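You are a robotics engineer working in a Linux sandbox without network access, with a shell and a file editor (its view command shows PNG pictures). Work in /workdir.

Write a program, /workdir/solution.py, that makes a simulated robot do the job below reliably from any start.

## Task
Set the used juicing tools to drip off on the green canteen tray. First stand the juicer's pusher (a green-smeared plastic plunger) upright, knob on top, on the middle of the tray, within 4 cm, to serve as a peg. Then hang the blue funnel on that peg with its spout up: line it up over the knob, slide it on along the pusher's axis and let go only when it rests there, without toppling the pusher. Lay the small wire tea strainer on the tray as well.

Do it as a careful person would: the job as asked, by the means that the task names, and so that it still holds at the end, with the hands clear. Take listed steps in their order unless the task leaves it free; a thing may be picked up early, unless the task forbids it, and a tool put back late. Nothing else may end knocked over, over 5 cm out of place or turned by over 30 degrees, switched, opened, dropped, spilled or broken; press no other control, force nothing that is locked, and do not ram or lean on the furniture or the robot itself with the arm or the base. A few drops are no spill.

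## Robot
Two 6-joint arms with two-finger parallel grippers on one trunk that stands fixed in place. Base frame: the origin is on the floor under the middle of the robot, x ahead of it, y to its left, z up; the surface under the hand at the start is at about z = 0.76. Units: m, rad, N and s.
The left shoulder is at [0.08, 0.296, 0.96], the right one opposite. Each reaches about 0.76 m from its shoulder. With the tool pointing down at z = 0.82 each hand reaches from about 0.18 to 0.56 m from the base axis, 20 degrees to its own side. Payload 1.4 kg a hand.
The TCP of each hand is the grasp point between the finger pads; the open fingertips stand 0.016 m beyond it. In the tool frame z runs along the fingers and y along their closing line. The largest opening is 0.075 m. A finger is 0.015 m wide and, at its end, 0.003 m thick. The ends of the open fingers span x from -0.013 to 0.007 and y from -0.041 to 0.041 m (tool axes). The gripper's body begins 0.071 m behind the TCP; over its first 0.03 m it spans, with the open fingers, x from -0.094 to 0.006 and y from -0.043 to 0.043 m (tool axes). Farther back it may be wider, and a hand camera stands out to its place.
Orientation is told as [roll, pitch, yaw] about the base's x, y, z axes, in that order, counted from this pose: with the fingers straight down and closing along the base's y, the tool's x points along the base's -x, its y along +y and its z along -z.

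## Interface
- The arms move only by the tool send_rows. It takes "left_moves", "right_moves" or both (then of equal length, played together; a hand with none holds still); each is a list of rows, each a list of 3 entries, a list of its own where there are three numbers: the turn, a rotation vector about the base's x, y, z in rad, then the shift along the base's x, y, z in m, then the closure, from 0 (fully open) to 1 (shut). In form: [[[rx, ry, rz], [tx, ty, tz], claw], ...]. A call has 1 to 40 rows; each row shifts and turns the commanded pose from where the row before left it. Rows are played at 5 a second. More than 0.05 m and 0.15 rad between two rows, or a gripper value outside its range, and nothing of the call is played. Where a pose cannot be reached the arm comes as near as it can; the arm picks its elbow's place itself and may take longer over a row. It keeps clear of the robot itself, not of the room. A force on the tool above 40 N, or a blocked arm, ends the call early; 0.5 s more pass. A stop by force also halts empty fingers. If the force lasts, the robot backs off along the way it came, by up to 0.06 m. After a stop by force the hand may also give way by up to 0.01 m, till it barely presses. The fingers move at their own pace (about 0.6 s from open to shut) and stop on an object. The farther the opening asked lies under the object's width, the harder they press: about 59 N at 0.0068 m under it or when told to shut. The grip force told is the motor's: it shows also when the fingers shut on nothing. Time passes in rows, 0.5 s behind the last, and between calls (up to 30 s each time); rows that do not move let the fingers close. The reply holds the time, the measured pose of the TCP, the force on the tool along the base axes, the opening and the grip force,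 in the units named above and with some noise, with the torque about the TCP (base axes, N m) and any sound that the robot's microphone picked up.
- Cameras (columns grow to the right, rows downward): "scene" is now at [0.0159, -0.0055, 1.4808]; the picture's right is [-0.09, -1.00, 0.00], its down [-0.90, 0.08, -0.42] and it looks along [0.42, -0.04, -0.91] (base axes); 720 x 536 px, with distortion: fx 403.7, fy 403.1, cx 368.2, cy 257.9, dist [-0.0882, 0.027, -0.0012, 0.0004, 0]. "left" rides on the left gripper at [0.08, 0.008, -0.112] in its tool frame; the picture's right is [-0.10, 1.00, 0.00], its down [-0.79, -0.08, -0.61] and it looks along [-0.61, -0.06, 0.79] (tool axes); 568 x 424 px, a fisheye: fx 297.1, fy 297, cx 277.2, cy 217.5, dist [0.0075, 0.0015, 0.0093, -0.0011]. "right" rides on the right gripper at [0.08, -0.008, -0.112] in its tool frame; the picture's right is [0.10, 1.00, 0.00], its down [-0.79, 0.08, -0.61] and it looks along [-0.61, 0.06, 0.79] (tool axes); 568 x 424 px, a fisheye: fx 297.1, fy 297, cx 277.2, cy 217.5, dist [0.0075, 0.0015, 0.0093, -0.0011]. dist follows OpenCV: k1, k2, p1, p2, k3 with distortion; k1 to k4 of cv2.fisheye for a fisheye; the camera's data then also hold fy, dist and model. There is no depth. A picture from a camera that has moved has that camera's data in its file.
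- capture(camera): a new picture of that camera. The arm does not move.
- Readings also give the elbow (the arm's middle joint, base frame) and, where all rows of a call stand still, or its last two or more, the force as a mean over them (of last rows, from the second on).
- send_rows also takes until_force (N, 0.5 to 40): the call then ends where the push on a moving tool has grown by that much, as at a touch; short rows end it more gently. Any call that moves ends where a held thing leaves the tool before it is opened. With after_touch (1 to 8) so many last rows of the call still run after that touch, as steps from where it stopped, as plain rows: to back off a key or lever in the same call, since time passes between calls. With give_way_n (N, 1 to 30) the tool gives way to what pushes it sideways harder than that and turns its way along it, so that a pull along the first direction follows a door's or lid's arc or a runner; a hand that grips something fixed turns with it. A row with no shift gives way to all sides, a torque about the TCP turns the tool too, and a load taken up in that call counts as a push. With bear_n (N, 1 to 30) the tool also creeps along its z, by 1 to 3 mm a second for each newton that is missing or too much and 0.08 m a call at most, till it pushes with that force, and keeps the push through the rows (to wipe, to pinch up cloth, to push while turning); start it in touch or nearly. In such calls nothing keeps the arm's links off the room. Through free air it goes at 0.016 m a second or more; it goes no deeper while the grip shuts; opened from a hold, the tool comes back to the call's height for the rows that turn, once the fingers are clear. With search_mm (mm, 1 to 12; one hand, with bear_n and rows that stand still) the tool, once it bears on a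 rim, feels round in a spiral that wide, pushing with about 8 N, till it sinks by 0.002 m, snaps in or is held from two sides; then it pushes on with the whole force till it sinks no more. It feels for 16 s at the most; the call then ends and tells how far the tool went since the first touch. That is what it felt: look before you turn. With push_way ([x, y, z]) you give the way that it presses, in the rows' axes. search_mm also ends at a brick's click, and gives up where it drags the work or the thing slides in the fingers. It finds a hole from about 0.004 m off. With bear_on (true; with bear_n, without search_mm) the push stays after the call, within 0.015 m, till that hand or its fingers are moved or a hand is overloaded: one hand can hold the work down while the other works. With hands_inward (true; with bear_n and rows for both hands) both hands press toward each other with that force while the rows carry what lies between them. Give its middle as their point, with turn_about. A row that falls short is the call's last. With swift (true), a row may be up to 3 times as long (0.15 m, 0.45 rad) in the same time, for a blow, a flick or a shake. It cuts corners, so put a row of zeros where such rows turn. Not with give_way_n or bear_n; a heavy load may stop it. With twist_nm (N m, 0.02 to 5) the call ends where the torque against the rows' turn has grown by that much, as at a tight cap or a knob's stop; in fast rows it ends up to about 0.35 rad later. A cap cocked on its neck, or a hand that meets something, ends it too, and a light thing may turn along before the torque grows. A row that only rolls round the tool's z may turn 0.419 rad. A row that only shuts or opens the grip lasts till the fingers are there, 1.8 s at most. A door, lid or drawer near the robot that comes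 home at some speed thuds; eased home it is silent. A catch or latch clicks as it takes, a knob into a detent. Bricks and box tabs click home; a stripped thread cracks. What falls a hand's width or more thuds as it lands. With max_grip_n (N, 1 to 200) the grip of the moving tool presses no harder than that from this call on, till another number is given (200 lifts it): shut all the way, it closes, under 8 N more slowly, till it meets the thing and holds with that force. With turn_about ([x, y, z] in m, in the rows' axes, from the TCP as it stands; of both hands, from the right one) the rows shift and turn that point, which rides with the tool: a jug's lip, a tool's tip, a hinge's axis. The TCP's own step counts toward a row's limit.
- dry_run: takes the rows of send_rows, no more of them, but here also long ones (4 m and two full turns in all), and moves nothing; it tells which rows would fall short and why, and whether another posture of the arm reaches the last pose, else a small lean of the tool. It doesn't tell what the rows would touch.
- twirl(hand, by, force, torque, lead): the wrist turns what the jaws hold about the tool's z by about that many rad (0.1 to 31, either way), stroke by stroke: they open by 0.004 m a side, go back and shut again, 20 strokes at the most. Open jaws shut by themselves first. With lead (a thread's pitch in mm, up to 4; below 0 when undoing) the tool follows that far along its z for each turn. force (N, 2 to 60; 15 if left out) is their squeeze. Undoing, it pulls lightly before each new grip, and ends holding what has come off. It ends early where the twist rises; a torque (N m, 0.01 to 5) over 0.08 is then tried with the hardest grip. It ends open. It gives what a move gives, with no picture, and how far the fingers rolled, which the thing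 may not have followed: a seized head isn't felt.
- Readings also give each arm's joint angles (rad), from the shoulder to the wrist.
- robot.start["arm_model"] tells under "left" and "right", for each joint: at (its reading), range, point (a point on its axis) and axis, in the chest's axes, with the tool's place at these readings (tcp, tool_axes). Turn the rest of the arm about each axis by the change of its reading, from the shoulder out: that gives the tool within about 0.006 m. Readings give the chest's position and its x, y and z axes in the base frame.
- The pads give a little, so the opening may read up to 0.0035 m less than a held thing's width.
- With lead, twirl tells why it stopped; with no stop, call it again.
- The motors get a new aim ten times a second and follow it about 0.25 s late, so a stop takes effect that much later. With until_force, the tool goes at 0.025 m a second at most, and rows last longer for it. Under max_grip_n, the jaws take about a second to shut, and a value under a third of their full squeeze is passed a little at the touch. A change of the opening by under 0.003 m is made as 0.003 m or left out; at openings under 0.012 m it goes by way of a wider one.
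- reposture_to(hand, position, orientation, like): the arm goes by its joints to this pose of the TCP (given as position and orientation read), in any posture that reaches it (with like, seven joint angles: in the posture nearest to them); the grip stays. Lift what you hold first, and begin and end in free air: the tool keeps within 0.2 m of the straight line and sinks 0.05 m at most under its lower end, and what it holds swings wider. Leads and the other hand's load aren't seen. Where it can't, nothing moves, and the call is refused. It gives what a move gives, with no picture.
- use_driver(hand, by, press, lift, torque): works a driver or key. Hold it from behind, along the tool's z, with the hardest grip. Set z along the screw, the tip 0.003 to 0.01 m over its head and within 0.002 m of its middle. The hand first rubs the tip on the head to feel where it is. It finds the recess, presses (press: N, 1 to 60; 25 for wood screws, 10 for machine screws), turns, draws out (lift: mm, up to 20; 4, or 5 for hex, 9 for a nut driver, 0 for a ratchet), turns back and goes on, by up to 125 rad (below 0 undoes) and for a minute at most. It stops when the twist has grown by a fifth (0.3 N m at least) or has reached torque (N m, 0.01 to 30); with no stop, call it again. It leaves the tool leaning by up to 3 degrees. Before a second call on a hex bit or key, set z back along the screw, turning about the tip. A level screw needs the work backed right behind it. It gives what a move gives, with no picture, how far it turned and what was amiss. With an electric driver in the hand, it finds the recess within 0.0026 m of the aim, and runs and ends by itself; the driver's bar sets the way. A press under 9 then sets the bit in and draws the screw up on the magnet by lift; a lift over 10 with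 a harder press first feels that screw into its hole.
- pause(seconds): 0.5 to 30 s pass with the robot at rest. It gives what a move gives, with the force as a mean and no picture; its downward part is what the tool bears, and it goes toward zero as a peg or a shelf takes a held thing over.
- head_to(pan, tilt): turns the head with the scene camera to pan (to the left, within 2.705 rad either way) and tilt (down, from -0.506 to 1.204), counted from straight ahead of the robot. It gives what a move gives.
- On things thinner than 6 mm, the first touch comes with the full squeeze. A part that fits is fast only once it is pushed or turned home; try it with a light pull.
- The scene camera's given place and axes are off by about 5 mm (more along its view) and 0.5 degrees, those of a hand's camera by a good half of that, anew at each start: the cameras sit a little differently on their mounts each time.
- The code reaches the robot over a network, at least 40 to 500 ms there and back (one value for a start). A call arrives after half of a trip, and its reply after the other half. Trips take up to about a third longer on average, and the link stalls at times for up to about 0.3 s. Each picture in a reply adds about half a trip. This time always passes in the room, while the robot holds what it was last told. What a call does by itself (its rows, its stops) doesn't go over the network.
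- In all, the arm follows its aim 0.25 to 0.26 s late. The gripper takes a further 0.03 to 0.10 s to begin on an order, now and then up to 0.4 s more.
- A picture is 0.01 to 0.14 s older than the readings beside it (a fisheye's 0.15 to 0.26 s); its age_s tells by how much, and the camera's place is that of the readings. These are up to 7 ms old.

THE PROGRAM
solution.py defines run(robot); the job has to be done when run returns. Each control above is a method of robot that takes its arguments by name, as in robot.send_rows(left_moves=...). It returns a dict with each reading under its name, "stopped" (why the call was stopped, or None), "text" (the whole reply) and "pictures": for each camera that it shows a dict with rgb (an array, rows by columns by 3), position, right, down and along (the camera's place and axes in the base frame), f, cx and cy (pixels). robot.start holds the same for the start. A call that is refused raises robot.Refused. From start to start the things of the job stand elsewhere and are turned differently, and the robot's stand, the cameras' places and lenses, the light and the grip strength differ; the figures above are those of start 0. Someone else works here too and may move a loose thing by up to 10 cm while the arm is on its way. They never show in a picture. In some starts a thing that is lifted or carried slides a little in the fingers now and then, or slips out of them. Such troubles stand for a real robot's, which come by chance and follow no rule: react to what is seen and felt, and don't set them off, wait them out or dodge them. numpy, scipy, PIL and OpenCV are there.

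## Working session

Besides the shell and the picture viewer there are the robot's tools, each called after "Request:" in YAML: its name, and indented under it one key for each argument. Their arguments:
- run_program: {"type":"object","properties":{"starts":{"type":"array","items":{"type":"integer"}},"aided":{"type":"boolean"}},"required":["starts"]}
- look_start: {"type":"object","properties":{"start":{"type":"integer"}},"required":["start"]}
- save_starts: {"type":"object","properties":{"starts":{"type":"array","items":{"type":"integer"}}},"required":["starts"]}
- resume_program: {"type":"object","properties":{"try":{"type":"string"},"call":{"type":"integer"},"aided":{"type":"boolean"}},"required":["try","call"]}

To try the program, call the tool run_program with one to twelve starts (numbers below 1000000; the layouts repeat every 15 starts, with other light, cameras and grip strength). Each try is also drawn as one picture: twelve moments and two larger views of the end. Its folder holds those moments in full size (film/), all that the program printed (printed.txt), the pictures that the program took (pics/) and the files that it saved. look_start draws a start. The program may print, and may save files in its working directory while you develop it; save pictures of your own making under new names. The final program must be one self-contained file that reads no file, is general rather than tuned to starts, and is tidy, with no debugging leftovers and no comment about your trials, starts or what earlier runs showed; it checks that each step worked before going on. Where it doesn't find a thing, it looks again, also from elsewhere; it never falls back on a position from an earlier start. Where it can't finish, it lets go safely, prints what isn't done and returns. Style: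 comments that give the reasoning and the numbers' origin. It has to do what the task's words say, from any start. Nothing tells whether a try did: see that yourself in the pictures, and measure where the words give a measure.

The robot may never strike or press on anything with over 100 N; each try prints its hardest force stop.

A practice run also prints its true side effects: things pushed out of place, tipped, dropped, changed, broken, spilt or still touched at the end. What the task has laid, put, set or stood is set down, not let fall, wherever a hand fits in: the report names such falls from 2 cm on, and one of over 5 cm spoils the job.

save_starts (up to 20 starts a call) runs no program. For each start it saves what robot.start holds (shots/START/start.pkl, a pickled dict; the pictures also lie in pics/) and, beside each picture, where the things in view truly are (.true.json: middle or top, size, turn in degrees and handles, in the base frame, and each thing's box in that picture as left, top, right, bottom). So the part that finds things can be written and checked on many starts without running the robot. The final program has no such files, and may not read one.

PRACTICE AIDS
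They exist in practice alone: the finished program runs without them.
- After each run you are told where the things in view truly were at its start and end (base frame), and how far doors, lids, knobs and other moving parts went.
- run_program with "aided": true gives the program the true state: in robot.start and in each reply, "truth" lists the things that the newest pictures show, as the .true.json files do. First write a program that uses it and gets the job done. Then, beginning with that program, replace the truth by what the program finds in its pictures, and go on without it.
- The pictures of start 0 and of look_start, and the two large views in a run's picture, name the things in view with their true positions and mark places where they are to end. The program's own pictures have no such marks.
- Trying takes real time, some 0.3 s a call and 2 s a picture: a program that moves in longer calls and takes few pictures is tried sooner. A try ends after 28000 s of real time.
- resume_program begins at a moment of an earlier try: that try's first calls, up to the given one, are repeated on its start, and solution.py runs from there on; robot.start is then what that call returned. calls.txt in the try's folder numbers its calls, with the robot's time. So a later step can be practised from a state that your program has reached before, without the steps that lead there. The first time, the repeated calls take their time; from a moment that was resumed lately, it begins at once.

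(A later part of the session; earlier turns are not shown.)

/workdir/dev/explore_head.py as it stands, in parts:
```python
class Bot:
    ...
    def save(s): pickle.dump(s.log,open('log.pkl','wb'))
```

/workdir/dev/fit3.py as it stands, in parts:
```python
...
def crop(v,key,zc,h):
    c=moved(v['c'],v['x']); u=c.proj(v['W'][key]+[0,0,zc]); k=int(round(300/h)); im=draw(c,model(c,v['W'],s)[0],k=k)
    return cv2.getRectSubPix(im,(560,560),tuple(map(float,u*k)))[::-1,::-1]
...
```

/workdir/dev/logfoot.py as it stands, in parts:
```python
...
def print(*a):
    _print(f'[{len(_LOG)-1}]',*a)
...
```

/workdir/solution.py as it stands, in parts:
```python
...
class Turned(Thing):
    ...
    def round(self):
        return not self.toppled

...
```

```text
Could not lay the strainer on the tray yet: the strainer is not where it was
Done: all three tools are on the tray.

start 156: the program ran to its end; ended at 334 s after 178 calls; force stops 0; side effects: none; picture: runs/048_start156/film.png
truly, at the start (base frame, m): juicer pusher middle [0.736, 0.2, 0.833], turned 17.0 degrees; serving tray top [0.49, -0.09, 0.764], turned -90.0 degrees; funnel middle [0.508, 0.229, 0.822], turned -32.0 degrees; tea strainer middle [0.329, 0.365, 0.784], turned -93.0 degrees; canteen tray middle [0.49, -0.09, 0.771], turned -90.0 degrees; pulp lump middle [0.455, 0.421, 0.792], turned 99.0 degrees; pulp box middle [0.456, 0.417, 0.805], turned -90.0 degrees; pulp lump middle [0.458, 0.429, 0.78], turned -89.0 degrees; right juicer latch middle [0.539, 0.333, 0.89], turned to 0.0 degrees (shut 0.0, open 28.0); sealer drawer middle [0.416, -0.462, 0.822], slid to 0.0 (shut 0.0, open 0.125); sealer plate middle [0.441, -0.462, 0.944], slid to -0.0 (shut 0.0, open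 0.026); cup sealer middle [0.452, -0.457, 0.97], turned -90.0 degrees; juicer lid middle [0.562, 0.417, 0.947], turned -90.0 degrees; juicer middle [0.584, 0.417, 0.835], turned -90.0 degrees; juicer strainer middle [0.59, 0.411, 0.889], turned -90.0 degrees; tool drawer middle [0.488, 0.25, 0.647], slid to 0.0 (shut 0.0, open 0.34)
truly, at the end (base frame, m): juicer pusher middle [0.493, -0.096, 0.837], turned 16.0 degrees; serving tray top [0.49, -0.09, 0.764], turned -90.0 degrees; funnel middle [0.494, -0.105, 0.914], turned -80.0 degrees; tea strainer middle [0.455, 0.037, 0.788], turned -151.0 degrees; film roll middle [0.456, -0.462, 1.152], turned to -0.0 degrees (shut 0.0, open 360.0); sealer plate middle [0.441, -0.462, 0.944], slid to -0.0 (shut 0.0, open 0.026); cup sealer middle [0.452, -0.457, 0.97], turned -90.0 degrees; right juicer latch middle [0.539, 0.333, 0.89], turned to 0.0 degrees (shut 0.0, open 28.0); juicer lid middle [0.562, 0.417, 0.947], turned -90.0 degrees; pulp lump middle [0.458, 0.401, 0.795], turned 160.0 degrees; sealer power switch middle [0.386, -0.547, 1.006], turned to -10.0 degrees (shut -10.0, open 10.0); pulp lump middle [0.455, 0.421, 0.792], turned 99.0 degrees; pulp box middle [0.456, 0.417, 0.805], turned -90.0 degrees; pulp lump middle [0.459, 0.4, 0.779], turned -39.0 degrees; pulp lump middle [0.458, 0.429, 0.78], turned -89.0 degrees; left juicer latch middle [0.539, 0.501, 0.89], turned to 0.0 degrees (shut 0.0, open 28.0)
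truly, parts that move: right juicer latch turns from 0 (shut) to 28 (open) degrees: 0 at the start, 0 to 0 on the way, 0 at the end; sealer drawer slides from 0 (shut) to 125 (open) mm: 0 at the start, 0 to 0 on the way, 0 at the end; sealer plate slides from 0 (shut) to 26 (open) mm: -0 at the start, -0 to -0 on the way, -0 at the end; tool drawer slides from 0 (shut) to 340 (open) mm: 0 at the start, 0 to 0 on the way, 0 at the end; film roll turns from 0 (shut) to 360 (open) degrees: -0 at the start, -0 to -0 on the way, -0 at the end; sealer power switch turns from -10 (shut) to 10 (open) degrees: -10 at the start, -10 to -10 on the way, -10 at the end; left juicer latch turns from 0 (shut) to 28 (open) degrees: 0 at the start, 0 to 0 on the way, 0 at the end; golden syrup bottle flip lid turns from 0 (shut) to 150 (open) degrees: -0 at the start, -0 to -0 on the way, -0 at the end
Done: all three tools are on the tray.

start 157: the program ran to its end; ended at 329 s after 197 calls; force stops 0; side effects: none; picture: runs/048_start157/film.png
truly, at the start (base frame, m): juicer pusher middle [0.517, 0.143, 0.833], turned -174.0 degrees; serving tray top [0.39, -0.19, 0.764], turned -90.0 degrees; funnel middle [0.362, 0.147, 0.822], turned 86.0 degrees; tea strainer middle [0.25, 0.16, 0.784], turned -90.0 degrees; canteen tray middle [0.39, -0.19, 0.771], turned -90.0 degrees; yellow power lead middle [0.395, 0.58, 1.003]; left juicer latch middle [0.439, 0.401, 0.89], turned to 0.0 degrees (shut 0.0, open 28.0); juicer lid middle [0.462, 0.317, 0.947], turned -90.0 degrees; cup sealer middle [0.352, -0.557, 0.97], turned -90.0 degrees; sealer drawer middle [0.316, -0.562, 0.822], slid to 0.0 (shut 0.0, open 0.125); pulp lump middle [0.355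, 0.321, 0.792], turned 99.0 degrees; pulp box middle [0.356, 0.317, 0.805], turned -90.0 degrees; pulp lump middle [0.358, 0.329, 0.78], turned -89.0 degrees; pulp lump middle [0.358, 0.301, 0.795], turned 160.0 degrees; pulp lump middle [0.359, 0.3, 0.779], turned -39.0 degrees; juicer strainer middle [0.49, 0.311, 0.889], turned -90.0 degrees
truly, at the end (base frame, m): juicer pusher middle [0.392, -0.193, 0.837], turned 105.0 degrees; serving tray top [0.39, -0.19, 0.764], turned -90.0 degrees; funnel middle [0.394, -0.184, 0.914], turned 74.0 degrees; tea strainer middle [0.364, -0.052, 0.788], turned -1.0 degrees; juicer lid middle [0.462, 0.317, 0.947], turned -90.0 degrees; left juicer latch middle [0.439, 0.401, 0.89], turned to 0.0 degrees (shut 0.0, open 28.0); right juicer latch middle [0.439, 0.233, 0.89], turned to 0.0 degrees (shut 0.0, open 28.0); pulp box middle [0.356, 0.317, 0.805], turned -90.0 degrees; pulp lump middle [0.358, 0.301, 0.795], turned 160.0 degrees; pulp lump middle [0.355, 0.321, 0.792], turned 99.0 degrees; yellow power lead middle [0.395, 0.58, 1.003]; juicer strainer middle [0.49, 0.311, 0.889], turned -90.0 degrees; pulp lump middle [0.358, 0.329, 0.78], turned -89.0 degrees; juicer middle [0.484, 0.317, 0.835], turned -90.0 degrees; canteen tray middle [0.39, -0.19, 0.771], turned -90.0 degrees; film roll middle [0.356, -0.562, 1.152], turned to -0.0 degrees (shut 0.0, open 360.0)
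truly, parts that move: left juicer latch turns from 0 (shut) to 28 (open) degrees: 0 at the start, 0 to 0 on the way, 0 at the end; sealer drawer slides from 0 (shut) to 125 (open) mm: 0 at the start, 0 to 0 on the way, 0 at the end; right juicer latch turns from 0 (shut) to 28 (open) degrees: 0 at the start, 0 to 0 on the way, 0 at the end; film roll turns from 0 (shut) to 360 (open) degrees: -0 at the start, -0 to -0 on the way, -0 at the end; sealer plate slides from 0 (shut) to 26 (open) mm: -0 at the start, -0 to -0 on the way, -0 at the end; golden syrup bottle flip lid turns from 0 (shut) to 150 (open) degrees: -0 at the start, -0 to -0 on the way, -0 at the end; tool drawer slides from 0 (shut) to 340 (open) mm: 0 at the start, 0 to 0 on the way, 0 at the end
Could not lay the strainer on the tray yet: the strainer is not where it was
Done: all three tools are on the tray.

start 158: the program ran to its end; ended at 311 s after 193 calls; force stops 0; side effects: none; picture: runs/048_start158/film.png
truly, at the start (base frame, m): juicer pusher middle [0.568, 0.108, 0.833], turned 56.0 degrees; serving tray top [0.39, -0.19, 0.764], turned -90.0 degrees; funnel middle [0.374, 0.157, 0.822], turned 3.0 degrees; tea strainer middle [0.25, 0.16, 0.784], turned -90.0 degrees; canteen tray middle [0.39, -0.19, 0.771], turned -90.0 degrees; yellow power lead middle [0.395, 0.58, 1.003]; left juicer latch middle [0.439, 0.401, 0.89], turned to 0.0 degrees (shut 0.0, open 28.0); juicer lid middle [0.462, 0.317, 0.947], turned -90.0 degrees; cup sealer middle [0.352, -0.557, 0.97], turned -90.0 degrees; pulp lump middle [0.355, 0.321, 0.792], turned 99.0 degrees; pulp box middle [0.356, 0.317, 0.805], turned -90.0 degrees; pulp lump middle [0.358, 0.329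, 0.78], turned -89.0 degrees; pulp lump middle [0.358, 0.301, 0.795], turned 160.0 degrees; juicer strainer middle [0.49, 0.311, 0.889], turned -90.0 degrees; plastic cup middle [0.491, 0.454, 0.823], turned 110.0 degrees; right juicer latch middle [0.439, 0.233, 0.89], turned to 0.0 degrees (shut 0.0, open 28.0)
truly, at the end (base frame, m): juicer pusher middle [0.393, -0.192, 0.837], turned -4.0 degrees; serving tray top [0.39, -0.19, 0.764], turned -90.0 degrees; funnel middle [0.402, -0.194, 0.915], turned -9.0 degrees; tea strainer middle [0.363, -0.051, 0.788], turned 0.0 degrees; juicer lid middle [0.462, 0.317, 0.947], turned -90.0 degrees; left juicer latch middle [0.439, 0.401, 0.89], turned to 0.0 degrees (shut 0.0, open 28.0); right juicer latch middle [0.439, 0.233, 0.89], turned to 0.0 degrees (shut 0.0, open 28.0); pulp lump middle [0.358, 0.301, 0.795], turned 160.0 degrees; pulp lump middle [0.355, 0.321, 0.792], turned 99.0 degrees; pulp box middle [0.356, 0.317, 0.805], turned -90.0 degrees; pulp lump middle [0.358, 0.329, 0.78], turned -89.0 degrees; yellow power lead middle [0.395, 0.58, 1.003]; juicer strainer middle [0.49, 0.311, 0.889], turned -90.0 degrees; juicer middle [0.484, 0.317, 0.835], turned -90.0 degrees; canteen tray middle [0.39, -0.19, 0.771], turned -90.0 degrees; film roll middle [0.356, -0.562, 1.152], turned to -0.0 degrees (shut 0.0, open 360.0)
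truly, parts that move: left juicer latch turns from 0 (shut) to 28 (open) degrees: 0 at the start, 0 to 0 on the way, 0 at the end; right juicer latch turns from 0 (shut) to 28 (open) degrees: 0 at the start, 0 to 0 on the way, 0 at the end; sealer drawer slides from 0 (shut) to 125 (open) mm: 0 at the start, 0 to 0 on the way, 0 at the end; film roll turns from 0 (shut) to 360 (open) degrees: -0 at the start, -0 to -0 on the way, -0 at the end; sealer plate slides from 0 (shut) to 26 (open) mm: -0 at the start, -0 to -0 on the way, -0 at the end; tool drawer slides from 0 (shut) to 340 (open) mm: 0 at the start, 0 to 0 on the way, 0 at the end
Could not hang the funnel on the pusher yet: the funnel is not where it was
Done: all three tools are on the tray.

start 159: the program ran to its end; ended at 295 s after 189 calls; force stops 0; side effects: none; picture: runs/048_start159/film.png
truly, at the start (base frame, m): juicer pusher middle [0.561, 0.099, 0.833], turned -76.0 degrees; serving tray top [0.39, -0.19, 0.764], turned -90.0 degrees; funnel middle [0.387, 0.123, 0.822], turned -107.0 degrees; tea strainer middle [0.26, 0.167, 0.784], turned 90.0 degrees; canteen tray middle [0.39, -0.19, 0.771], turned -90.0 degrees; yellow power lead middle [0.395, 0.58, 1.003]; left juicer latch middle [0.439, 0.401, 0.89], turned to 0.0 degrees (shut 0.0, open 28.0); cup sealer middle [0.352, -0.557, 0.97], turned -90.0 degrees; juicer lid middle [0.462, 0.317, 0.947], turned -90.0 degrees; pulp lump middle [0.355, 0.321, 0.792], turned 99.0 degrees; pulp box middle [0.356, 0.317, 0.805], turned -90.0 degrees; pulp lump middle [0.358, 0.329, 0.78], turned -89.0 degrees; pulp lump middle [0.358, 0.301, 0.795], turned 160.0 degrees; juicer strainer middle [0.49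, 0.311, 0.889], turned -90.0 degrees; plastic cup middle [0.491, 0.454, 0.823], turned 110.0 degrees; right juicer latch middle [0.439, 0.233, 0.89], turned to 0.0 degrees (shut 0.0, open 28.0)
truly, at the end (base frame, m): juicer pusher middle [0.392, -0.192, 0.837], turned -146.0 degrees; serving tray top [0.39, -0.19, 0.764], turned -90.0 degrees; funnel middle [0.388, -0.202, 0.914], turned -107.0 degrees; tea strainer middle [0.375, -0.054, 0.788], turned 180.0 degrees; juicer lid middle [0.462, 0.317, 0.947], turned -90.0 degrees; left juicer latch middle [0.439, 0.401, 0.89], turned to 0.0 degrees (shut 0.0, open 28.0); right juicer latch middle [0.439, 0.233, 0.89], turned to 0.0 degrees (shut 0.0, open 28.0); yellow power lead middle [0.395, 0.58, 1.003]; pulp box middle [0.356, 0.317, 0.805], turned -90.0 degrees; pulp lump middle [0.358, 0.301, 0.795], turned 160.0 degrees; pulp lump middle [0.355, 0.321, 0.792], turned 99.0 degrees; juicer strainer middle [0.49, 0.311, 0.889], turned -90.0 degrees; pulp lump middle [0.358, 0.329, 0.78], turned -89.0 degrees; juicer middle [0.484, 0.317, 0.835], turned -90.0 degrees; film roll middle [0.356, -0.562, 1.152], turned to -0.0 degrees (shut 0.0, open 360.0); canteen tray middle [0.39, -0.19, 0.771], turned -90.0 degrees
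truly, parts that move: left juicer latch turns from 0 (shut) to 28 (open) degrees: 0 at the start, 0 to 0 on the way, 0 at the end; right juicer latch turns from 0 (shut) to 28 (open) degrees: 0 at the start, 0 to 0 on the way, 0 at the end; sealer drawer slides from 0 (shut) to 125 (open) mm: 0 at the start, 0 to 0 on the way, 0 at the end; film roll turns from 0 (shut) to 360 (open) degrees: -0 at the start, -0 to -0 on the way, -0 at the end; sealer plate slides from 0 (shut) to 26 (open) mm: -0 at the start, -0 to -0 on the way, -0 at the end; golden syrup bottle flip lid turns from 0 (shut) to 150 (open) degrees: -0 at the start, -0 to -0 on the way, -0 at the end; tool drawer slides from 0 (shut) to 340 (open) mm: 0 at the start, 0 to 0 on the way, 0 at the end
Done: all three tools are on the tray.

start 160: the program ran to its end; ended at 503 s after 275 calls; force stops 0; side effects: none; picture: runs/048_start160/film.png
truly, at the start (base frame, m): juicer pusher middle [0.676, 0.242, 0.833], turned -171.0 degrees; serving tray top [0.414, -0.087, 0.764], turned 91.0 degrees; funnel middle [0.42, 0.22, 0.822], turned -90.0 degrees; tea strainer middle [0.289, 0.249, 0.784], turned -91.0 degrees; pulp lump middle [0.408, 0.401, 0.795], turned 160.0 degrees; pulp lump middle [0.409, 0.4, 0.779], turned -39.0 degrees; pulp lump middle [0.405, 0.421, 0.792], turned 99.0 degrees; canteen tray middle [0.414, -0.087, 0.771], turned 91.0 degrees; pulp box middle [0.406, 0.417, 0.805], turned -90.0 degrees; right juicer latch middle [0.489, 0.333, 0.89], turned to 0.0 degrees (shut 0.0, open 28.0); pulp lump middle [0.408, 0.429, 0.78], turned -89.0 degrees; pulp lump middle [0.437, 0.429, 0.797], turned -149.0 degrees; pulp lump middle [0.437, 0.433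, 0.782], turned 10.0 degrees; juicer lid middle [0.512, 0.417, 0.947], turned -90.0 degrees; sealer drawer middle [0.366, -0.462, 0.822], slid to 0.0 (shut 0.0, open 0.125); cup sealer middle [0.402, -0.457, 0.97], turned -90.0 degrees
truly, at the end (base frame, m): juicer pusher middle [0.417, -0.087, 0.837], turned 152.0 degrees; serving tray top [0.414, -0.087, 0.764], turned 91.0 degrees; funnel middle [0.406, -0.086, 0.914], turned 176.0 degrees; tea strainer middle [0.376, 0.038, 0.788], turned -150.0 degrees; film roll middle [0.406, -0.462, 1.152], turned to 0.0 degrees (shut 0.0, open 360.0); sealer plate middle [0.391, -0.462, 0.944], slid to 0.0 (shut 0.0, open 0.026); cup sealer middle [0.402, -0.457, 0.97], turned -90.0 degrees; juicer lid middle [0.512, 0.417, 0.947], turned -90.0 degrees; right juicer latch middle [0.489, 0.333, 0.89], turned to 0.0 degrees (shut 0.0, open 28.0); pulp lump middle [0.408, 0.401, 0.795], turned 160.0 degrees; sealer power switch middle [0.336, -0.547, 1.006], turned to -10.0 degrees (shut -10.0, open 10.0); pulp lump middle [0.405, 0.421, 0.792], turned 99.0 degrees; pulp box middle [0.406, 0.417, 0.805], turned -90.0 degrees; left juicer latch middle [0.489, 0.501, 0.89], turned to 0.0 degrees (shut 0.0, open 28.0); pulp lump middle [0.409, 0.4, 0.779], turned -39.0 degrees; pulp lump middle [0.408, 0.429, 0.78], turned -89.0 degrees
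truly, parts that move: right juicer latch turns from 0 (shut) to 28 (open) degrees: 0 at the start, 0 to 0 on the way, 0 at the end; sealer drawer slides from 0 (shut) to 125 (open) mm: 0 at the start, 0 to 0 on the way, 0 at the end; left juicer latch turns from 0 (shut) to 28 (open) degrees: 0 at the start, 0 to 0 on the way, 0 at the end; film roll turns from 0 (shut) to 360 (open) degrees: 0 at the start, 0 to 0 on the way, 0 at the end; sealer power switch turns from -10 (shut) to 10 (open) degrees: -10 at the start, -10 to -10 on the way, -10 at the end; sealer plate slides from 0 (shut) to 26 (open) mm: 0 at the start, 0 to 0 on the way, 0 at the end; tool drawer slides from 0 (shut) to 340 (open) mm: 0 at the start, 0 to 0 on the way, 0 at the end; golden syrup bottle flip lid turns from 0 (shut) to 150 (open) degrees: -0 at the start, -0 to -0 on the way, -0 at the end
Could not stand the pusher on the middle of the tray yet: the left arm was stopped: stopped in row 5 (left hand): the held thing left the tool; the commanded pose is now the measured one
Could not lay the strainer on the tray yet: the strainer is not where it was
Done: all three tools are on the tray.
```

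```bash
cd /workdir; md5sum solution.py runs/048_start1*/solution.py | awk '{print $1}' | sort | uniq -c; python3 - <<'E'
from PIL import Image, ImageDraw
import glob
W=Image.new('RGB',(400*4,298*3))
for i,d in enumerate(sorted(glob.glob('/workdir/runs/048_start*'))):
    f=sorted(glob.glob(d+'/pics/*_scene.png'))[-1]
    m=Image.open(f).convert('RGB').resize((400,298)); ImageDraw.Draw(m).text((5,5),d[-3:],fill='yellow'); W.paste(m,(400*(i%4),298*(i//4)))
W.save('/tmp/ends.png')
W=Image.new('RGB',(1280,1800))
for i,n in enumerate((149,153,160)): W.paste(Image.open(f'/workdir/runs/048_start{n}/film.png').crop((0,0,1280,600)),(0,600*i))
W.save('/tmp/slips.png')
import numpy as np
P=[(.4,-.149,.39,-.14),(.393,-.145,.39,-.14),(.441,-.094,.44,-.09),(.492,-.144,.49,-.14),(.492,-.142,.49,-.14),(.44,-.146,.44,-.14),(.443,-.094,.44,-.09),(.493,-.096,.49,-.09),(.392,-.193,.39,-.19),(.393,-.192,.39,-.19),(.392,-.192,.39,-.19),(.417,-.087,.414,-.087)]
print([round(1000*np.hypot(a-c,b-d),1) for a,b,c,d in P])
E
```

```text
     13 441cd2d24419e1c29f519f743848d7fc
[np.float64(13.5), np.float64(5.8), np.float64(4.1), np.float64(4.5), np.float64(2.8), np.float64(6.0), np.float64(5.0), np.float64(6.7), np.float64(3.6), np.float64(3.6), np.float64(2.8), np.float64(3.0)]
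```

View /tmp/ends.png

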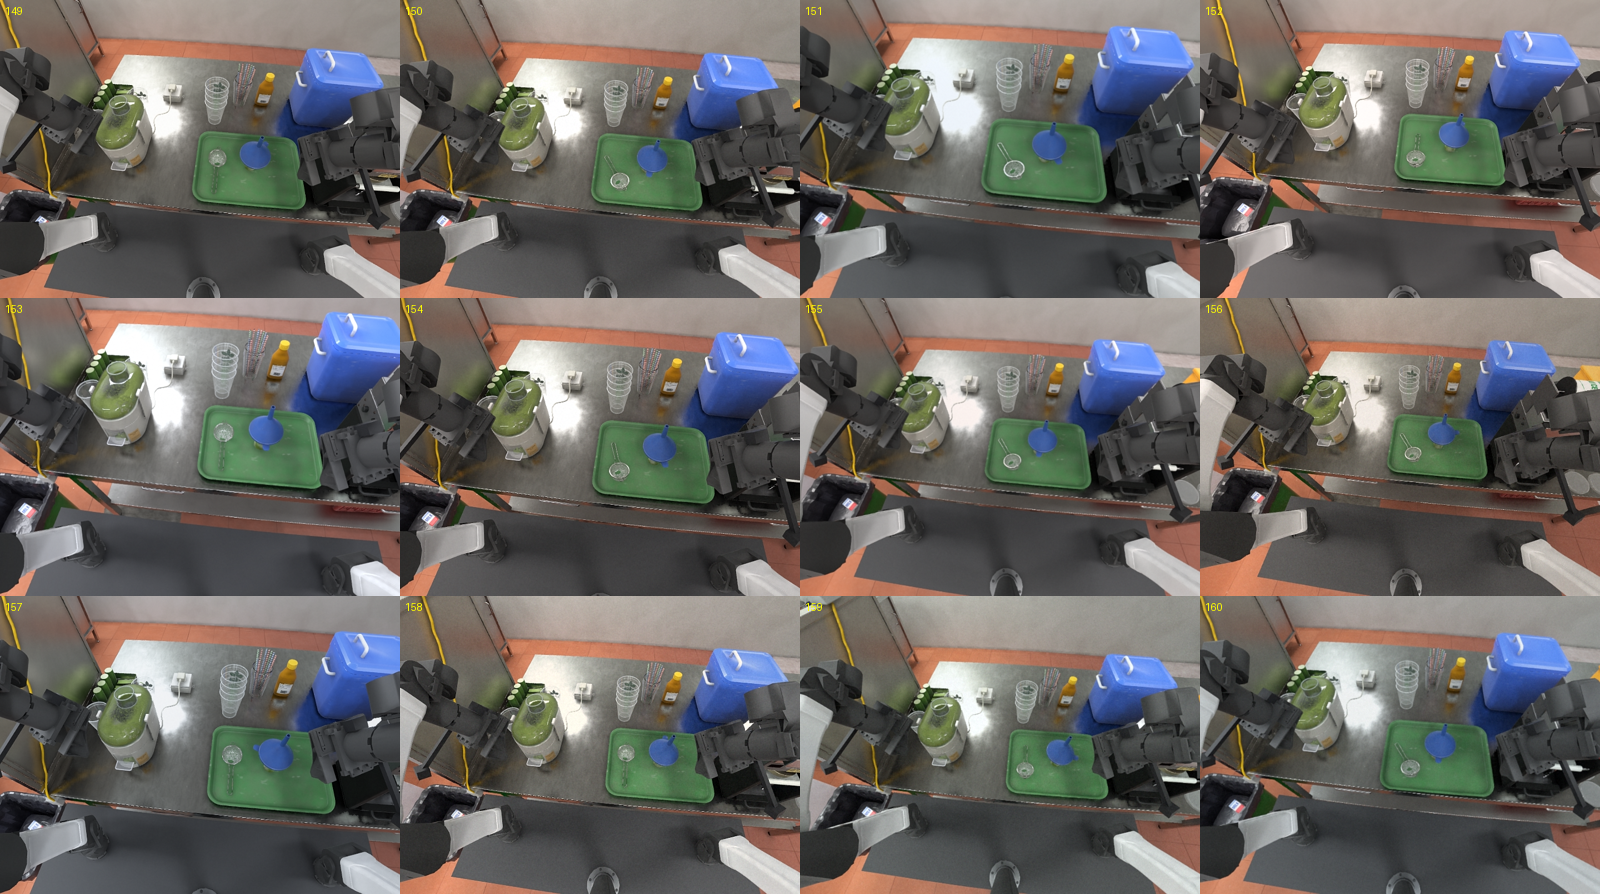

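View /tmp/slips.png

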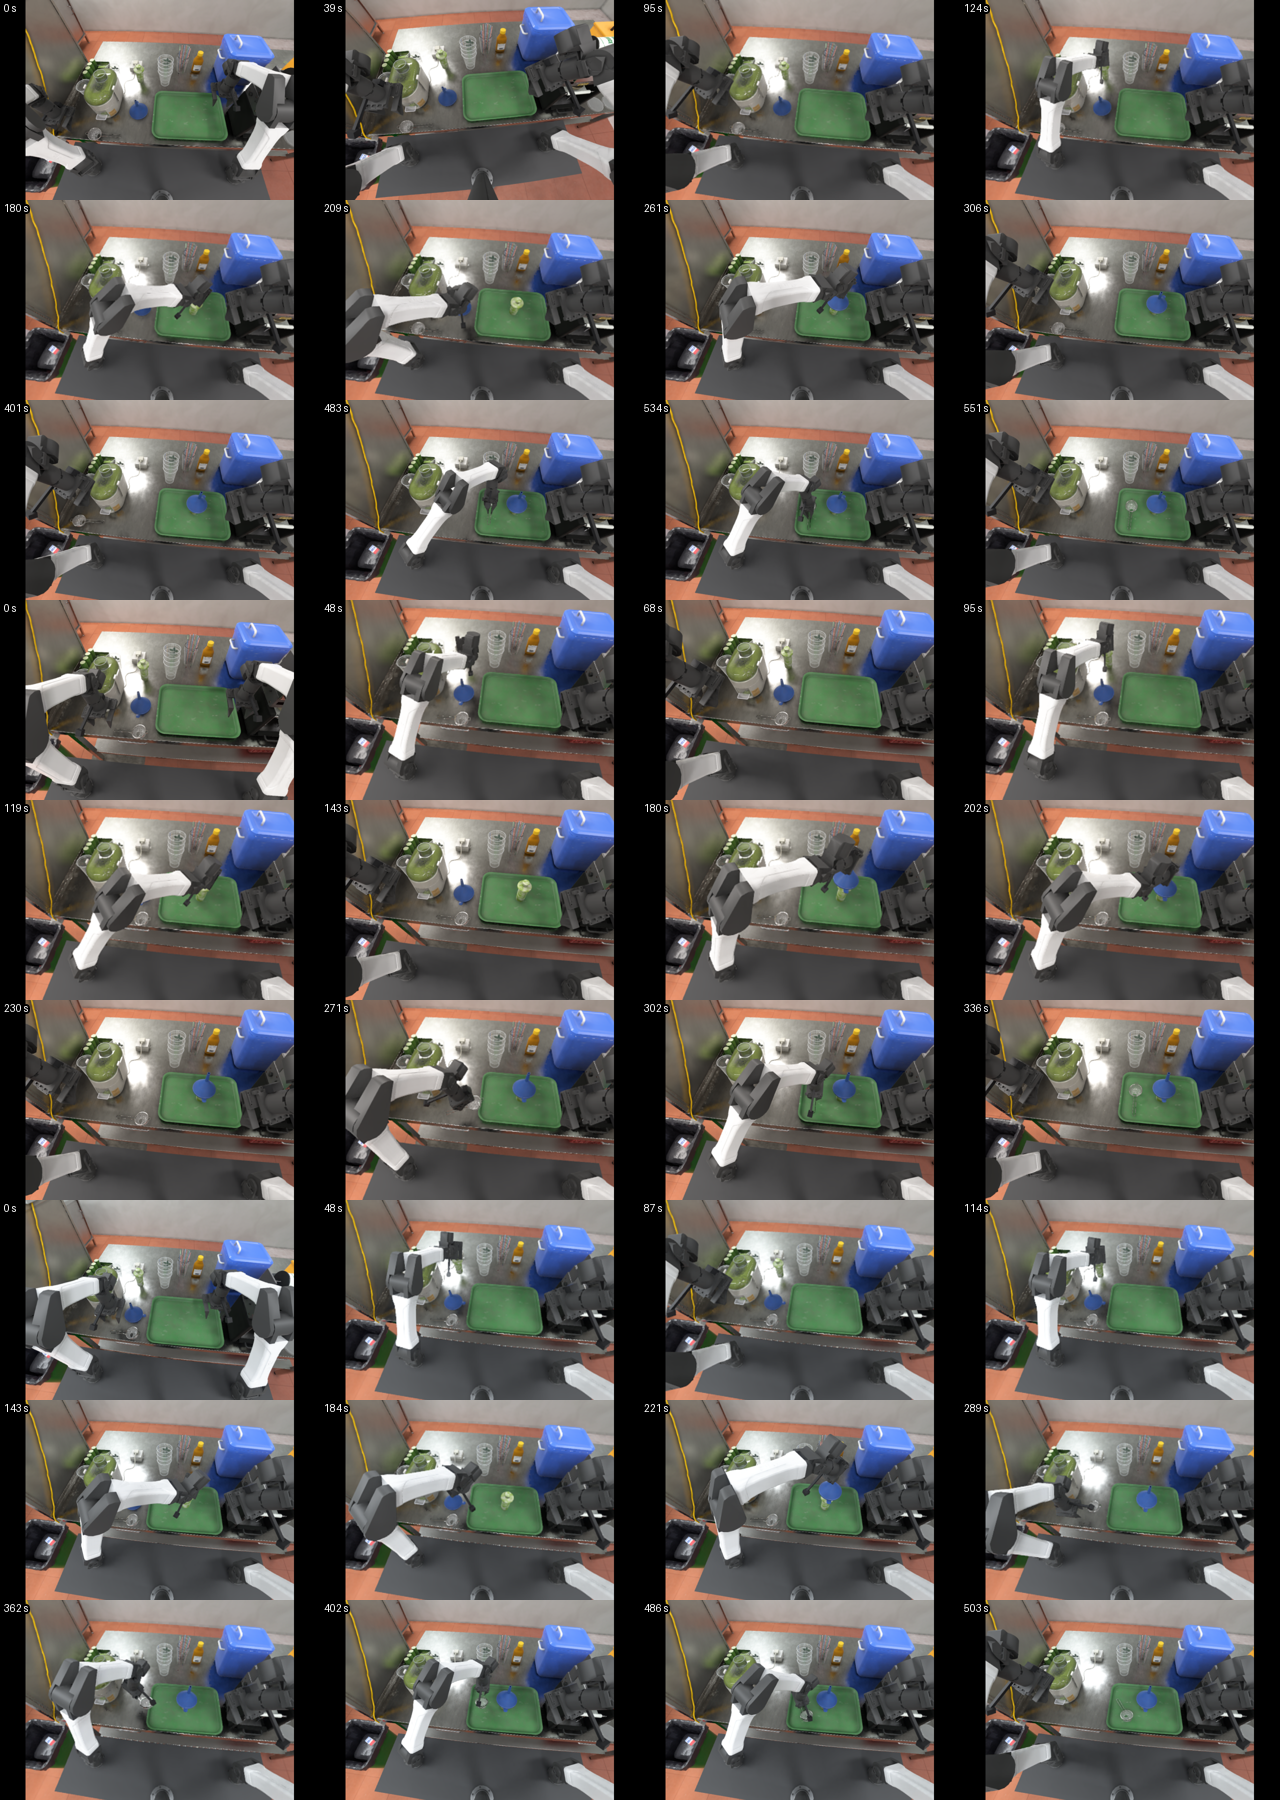

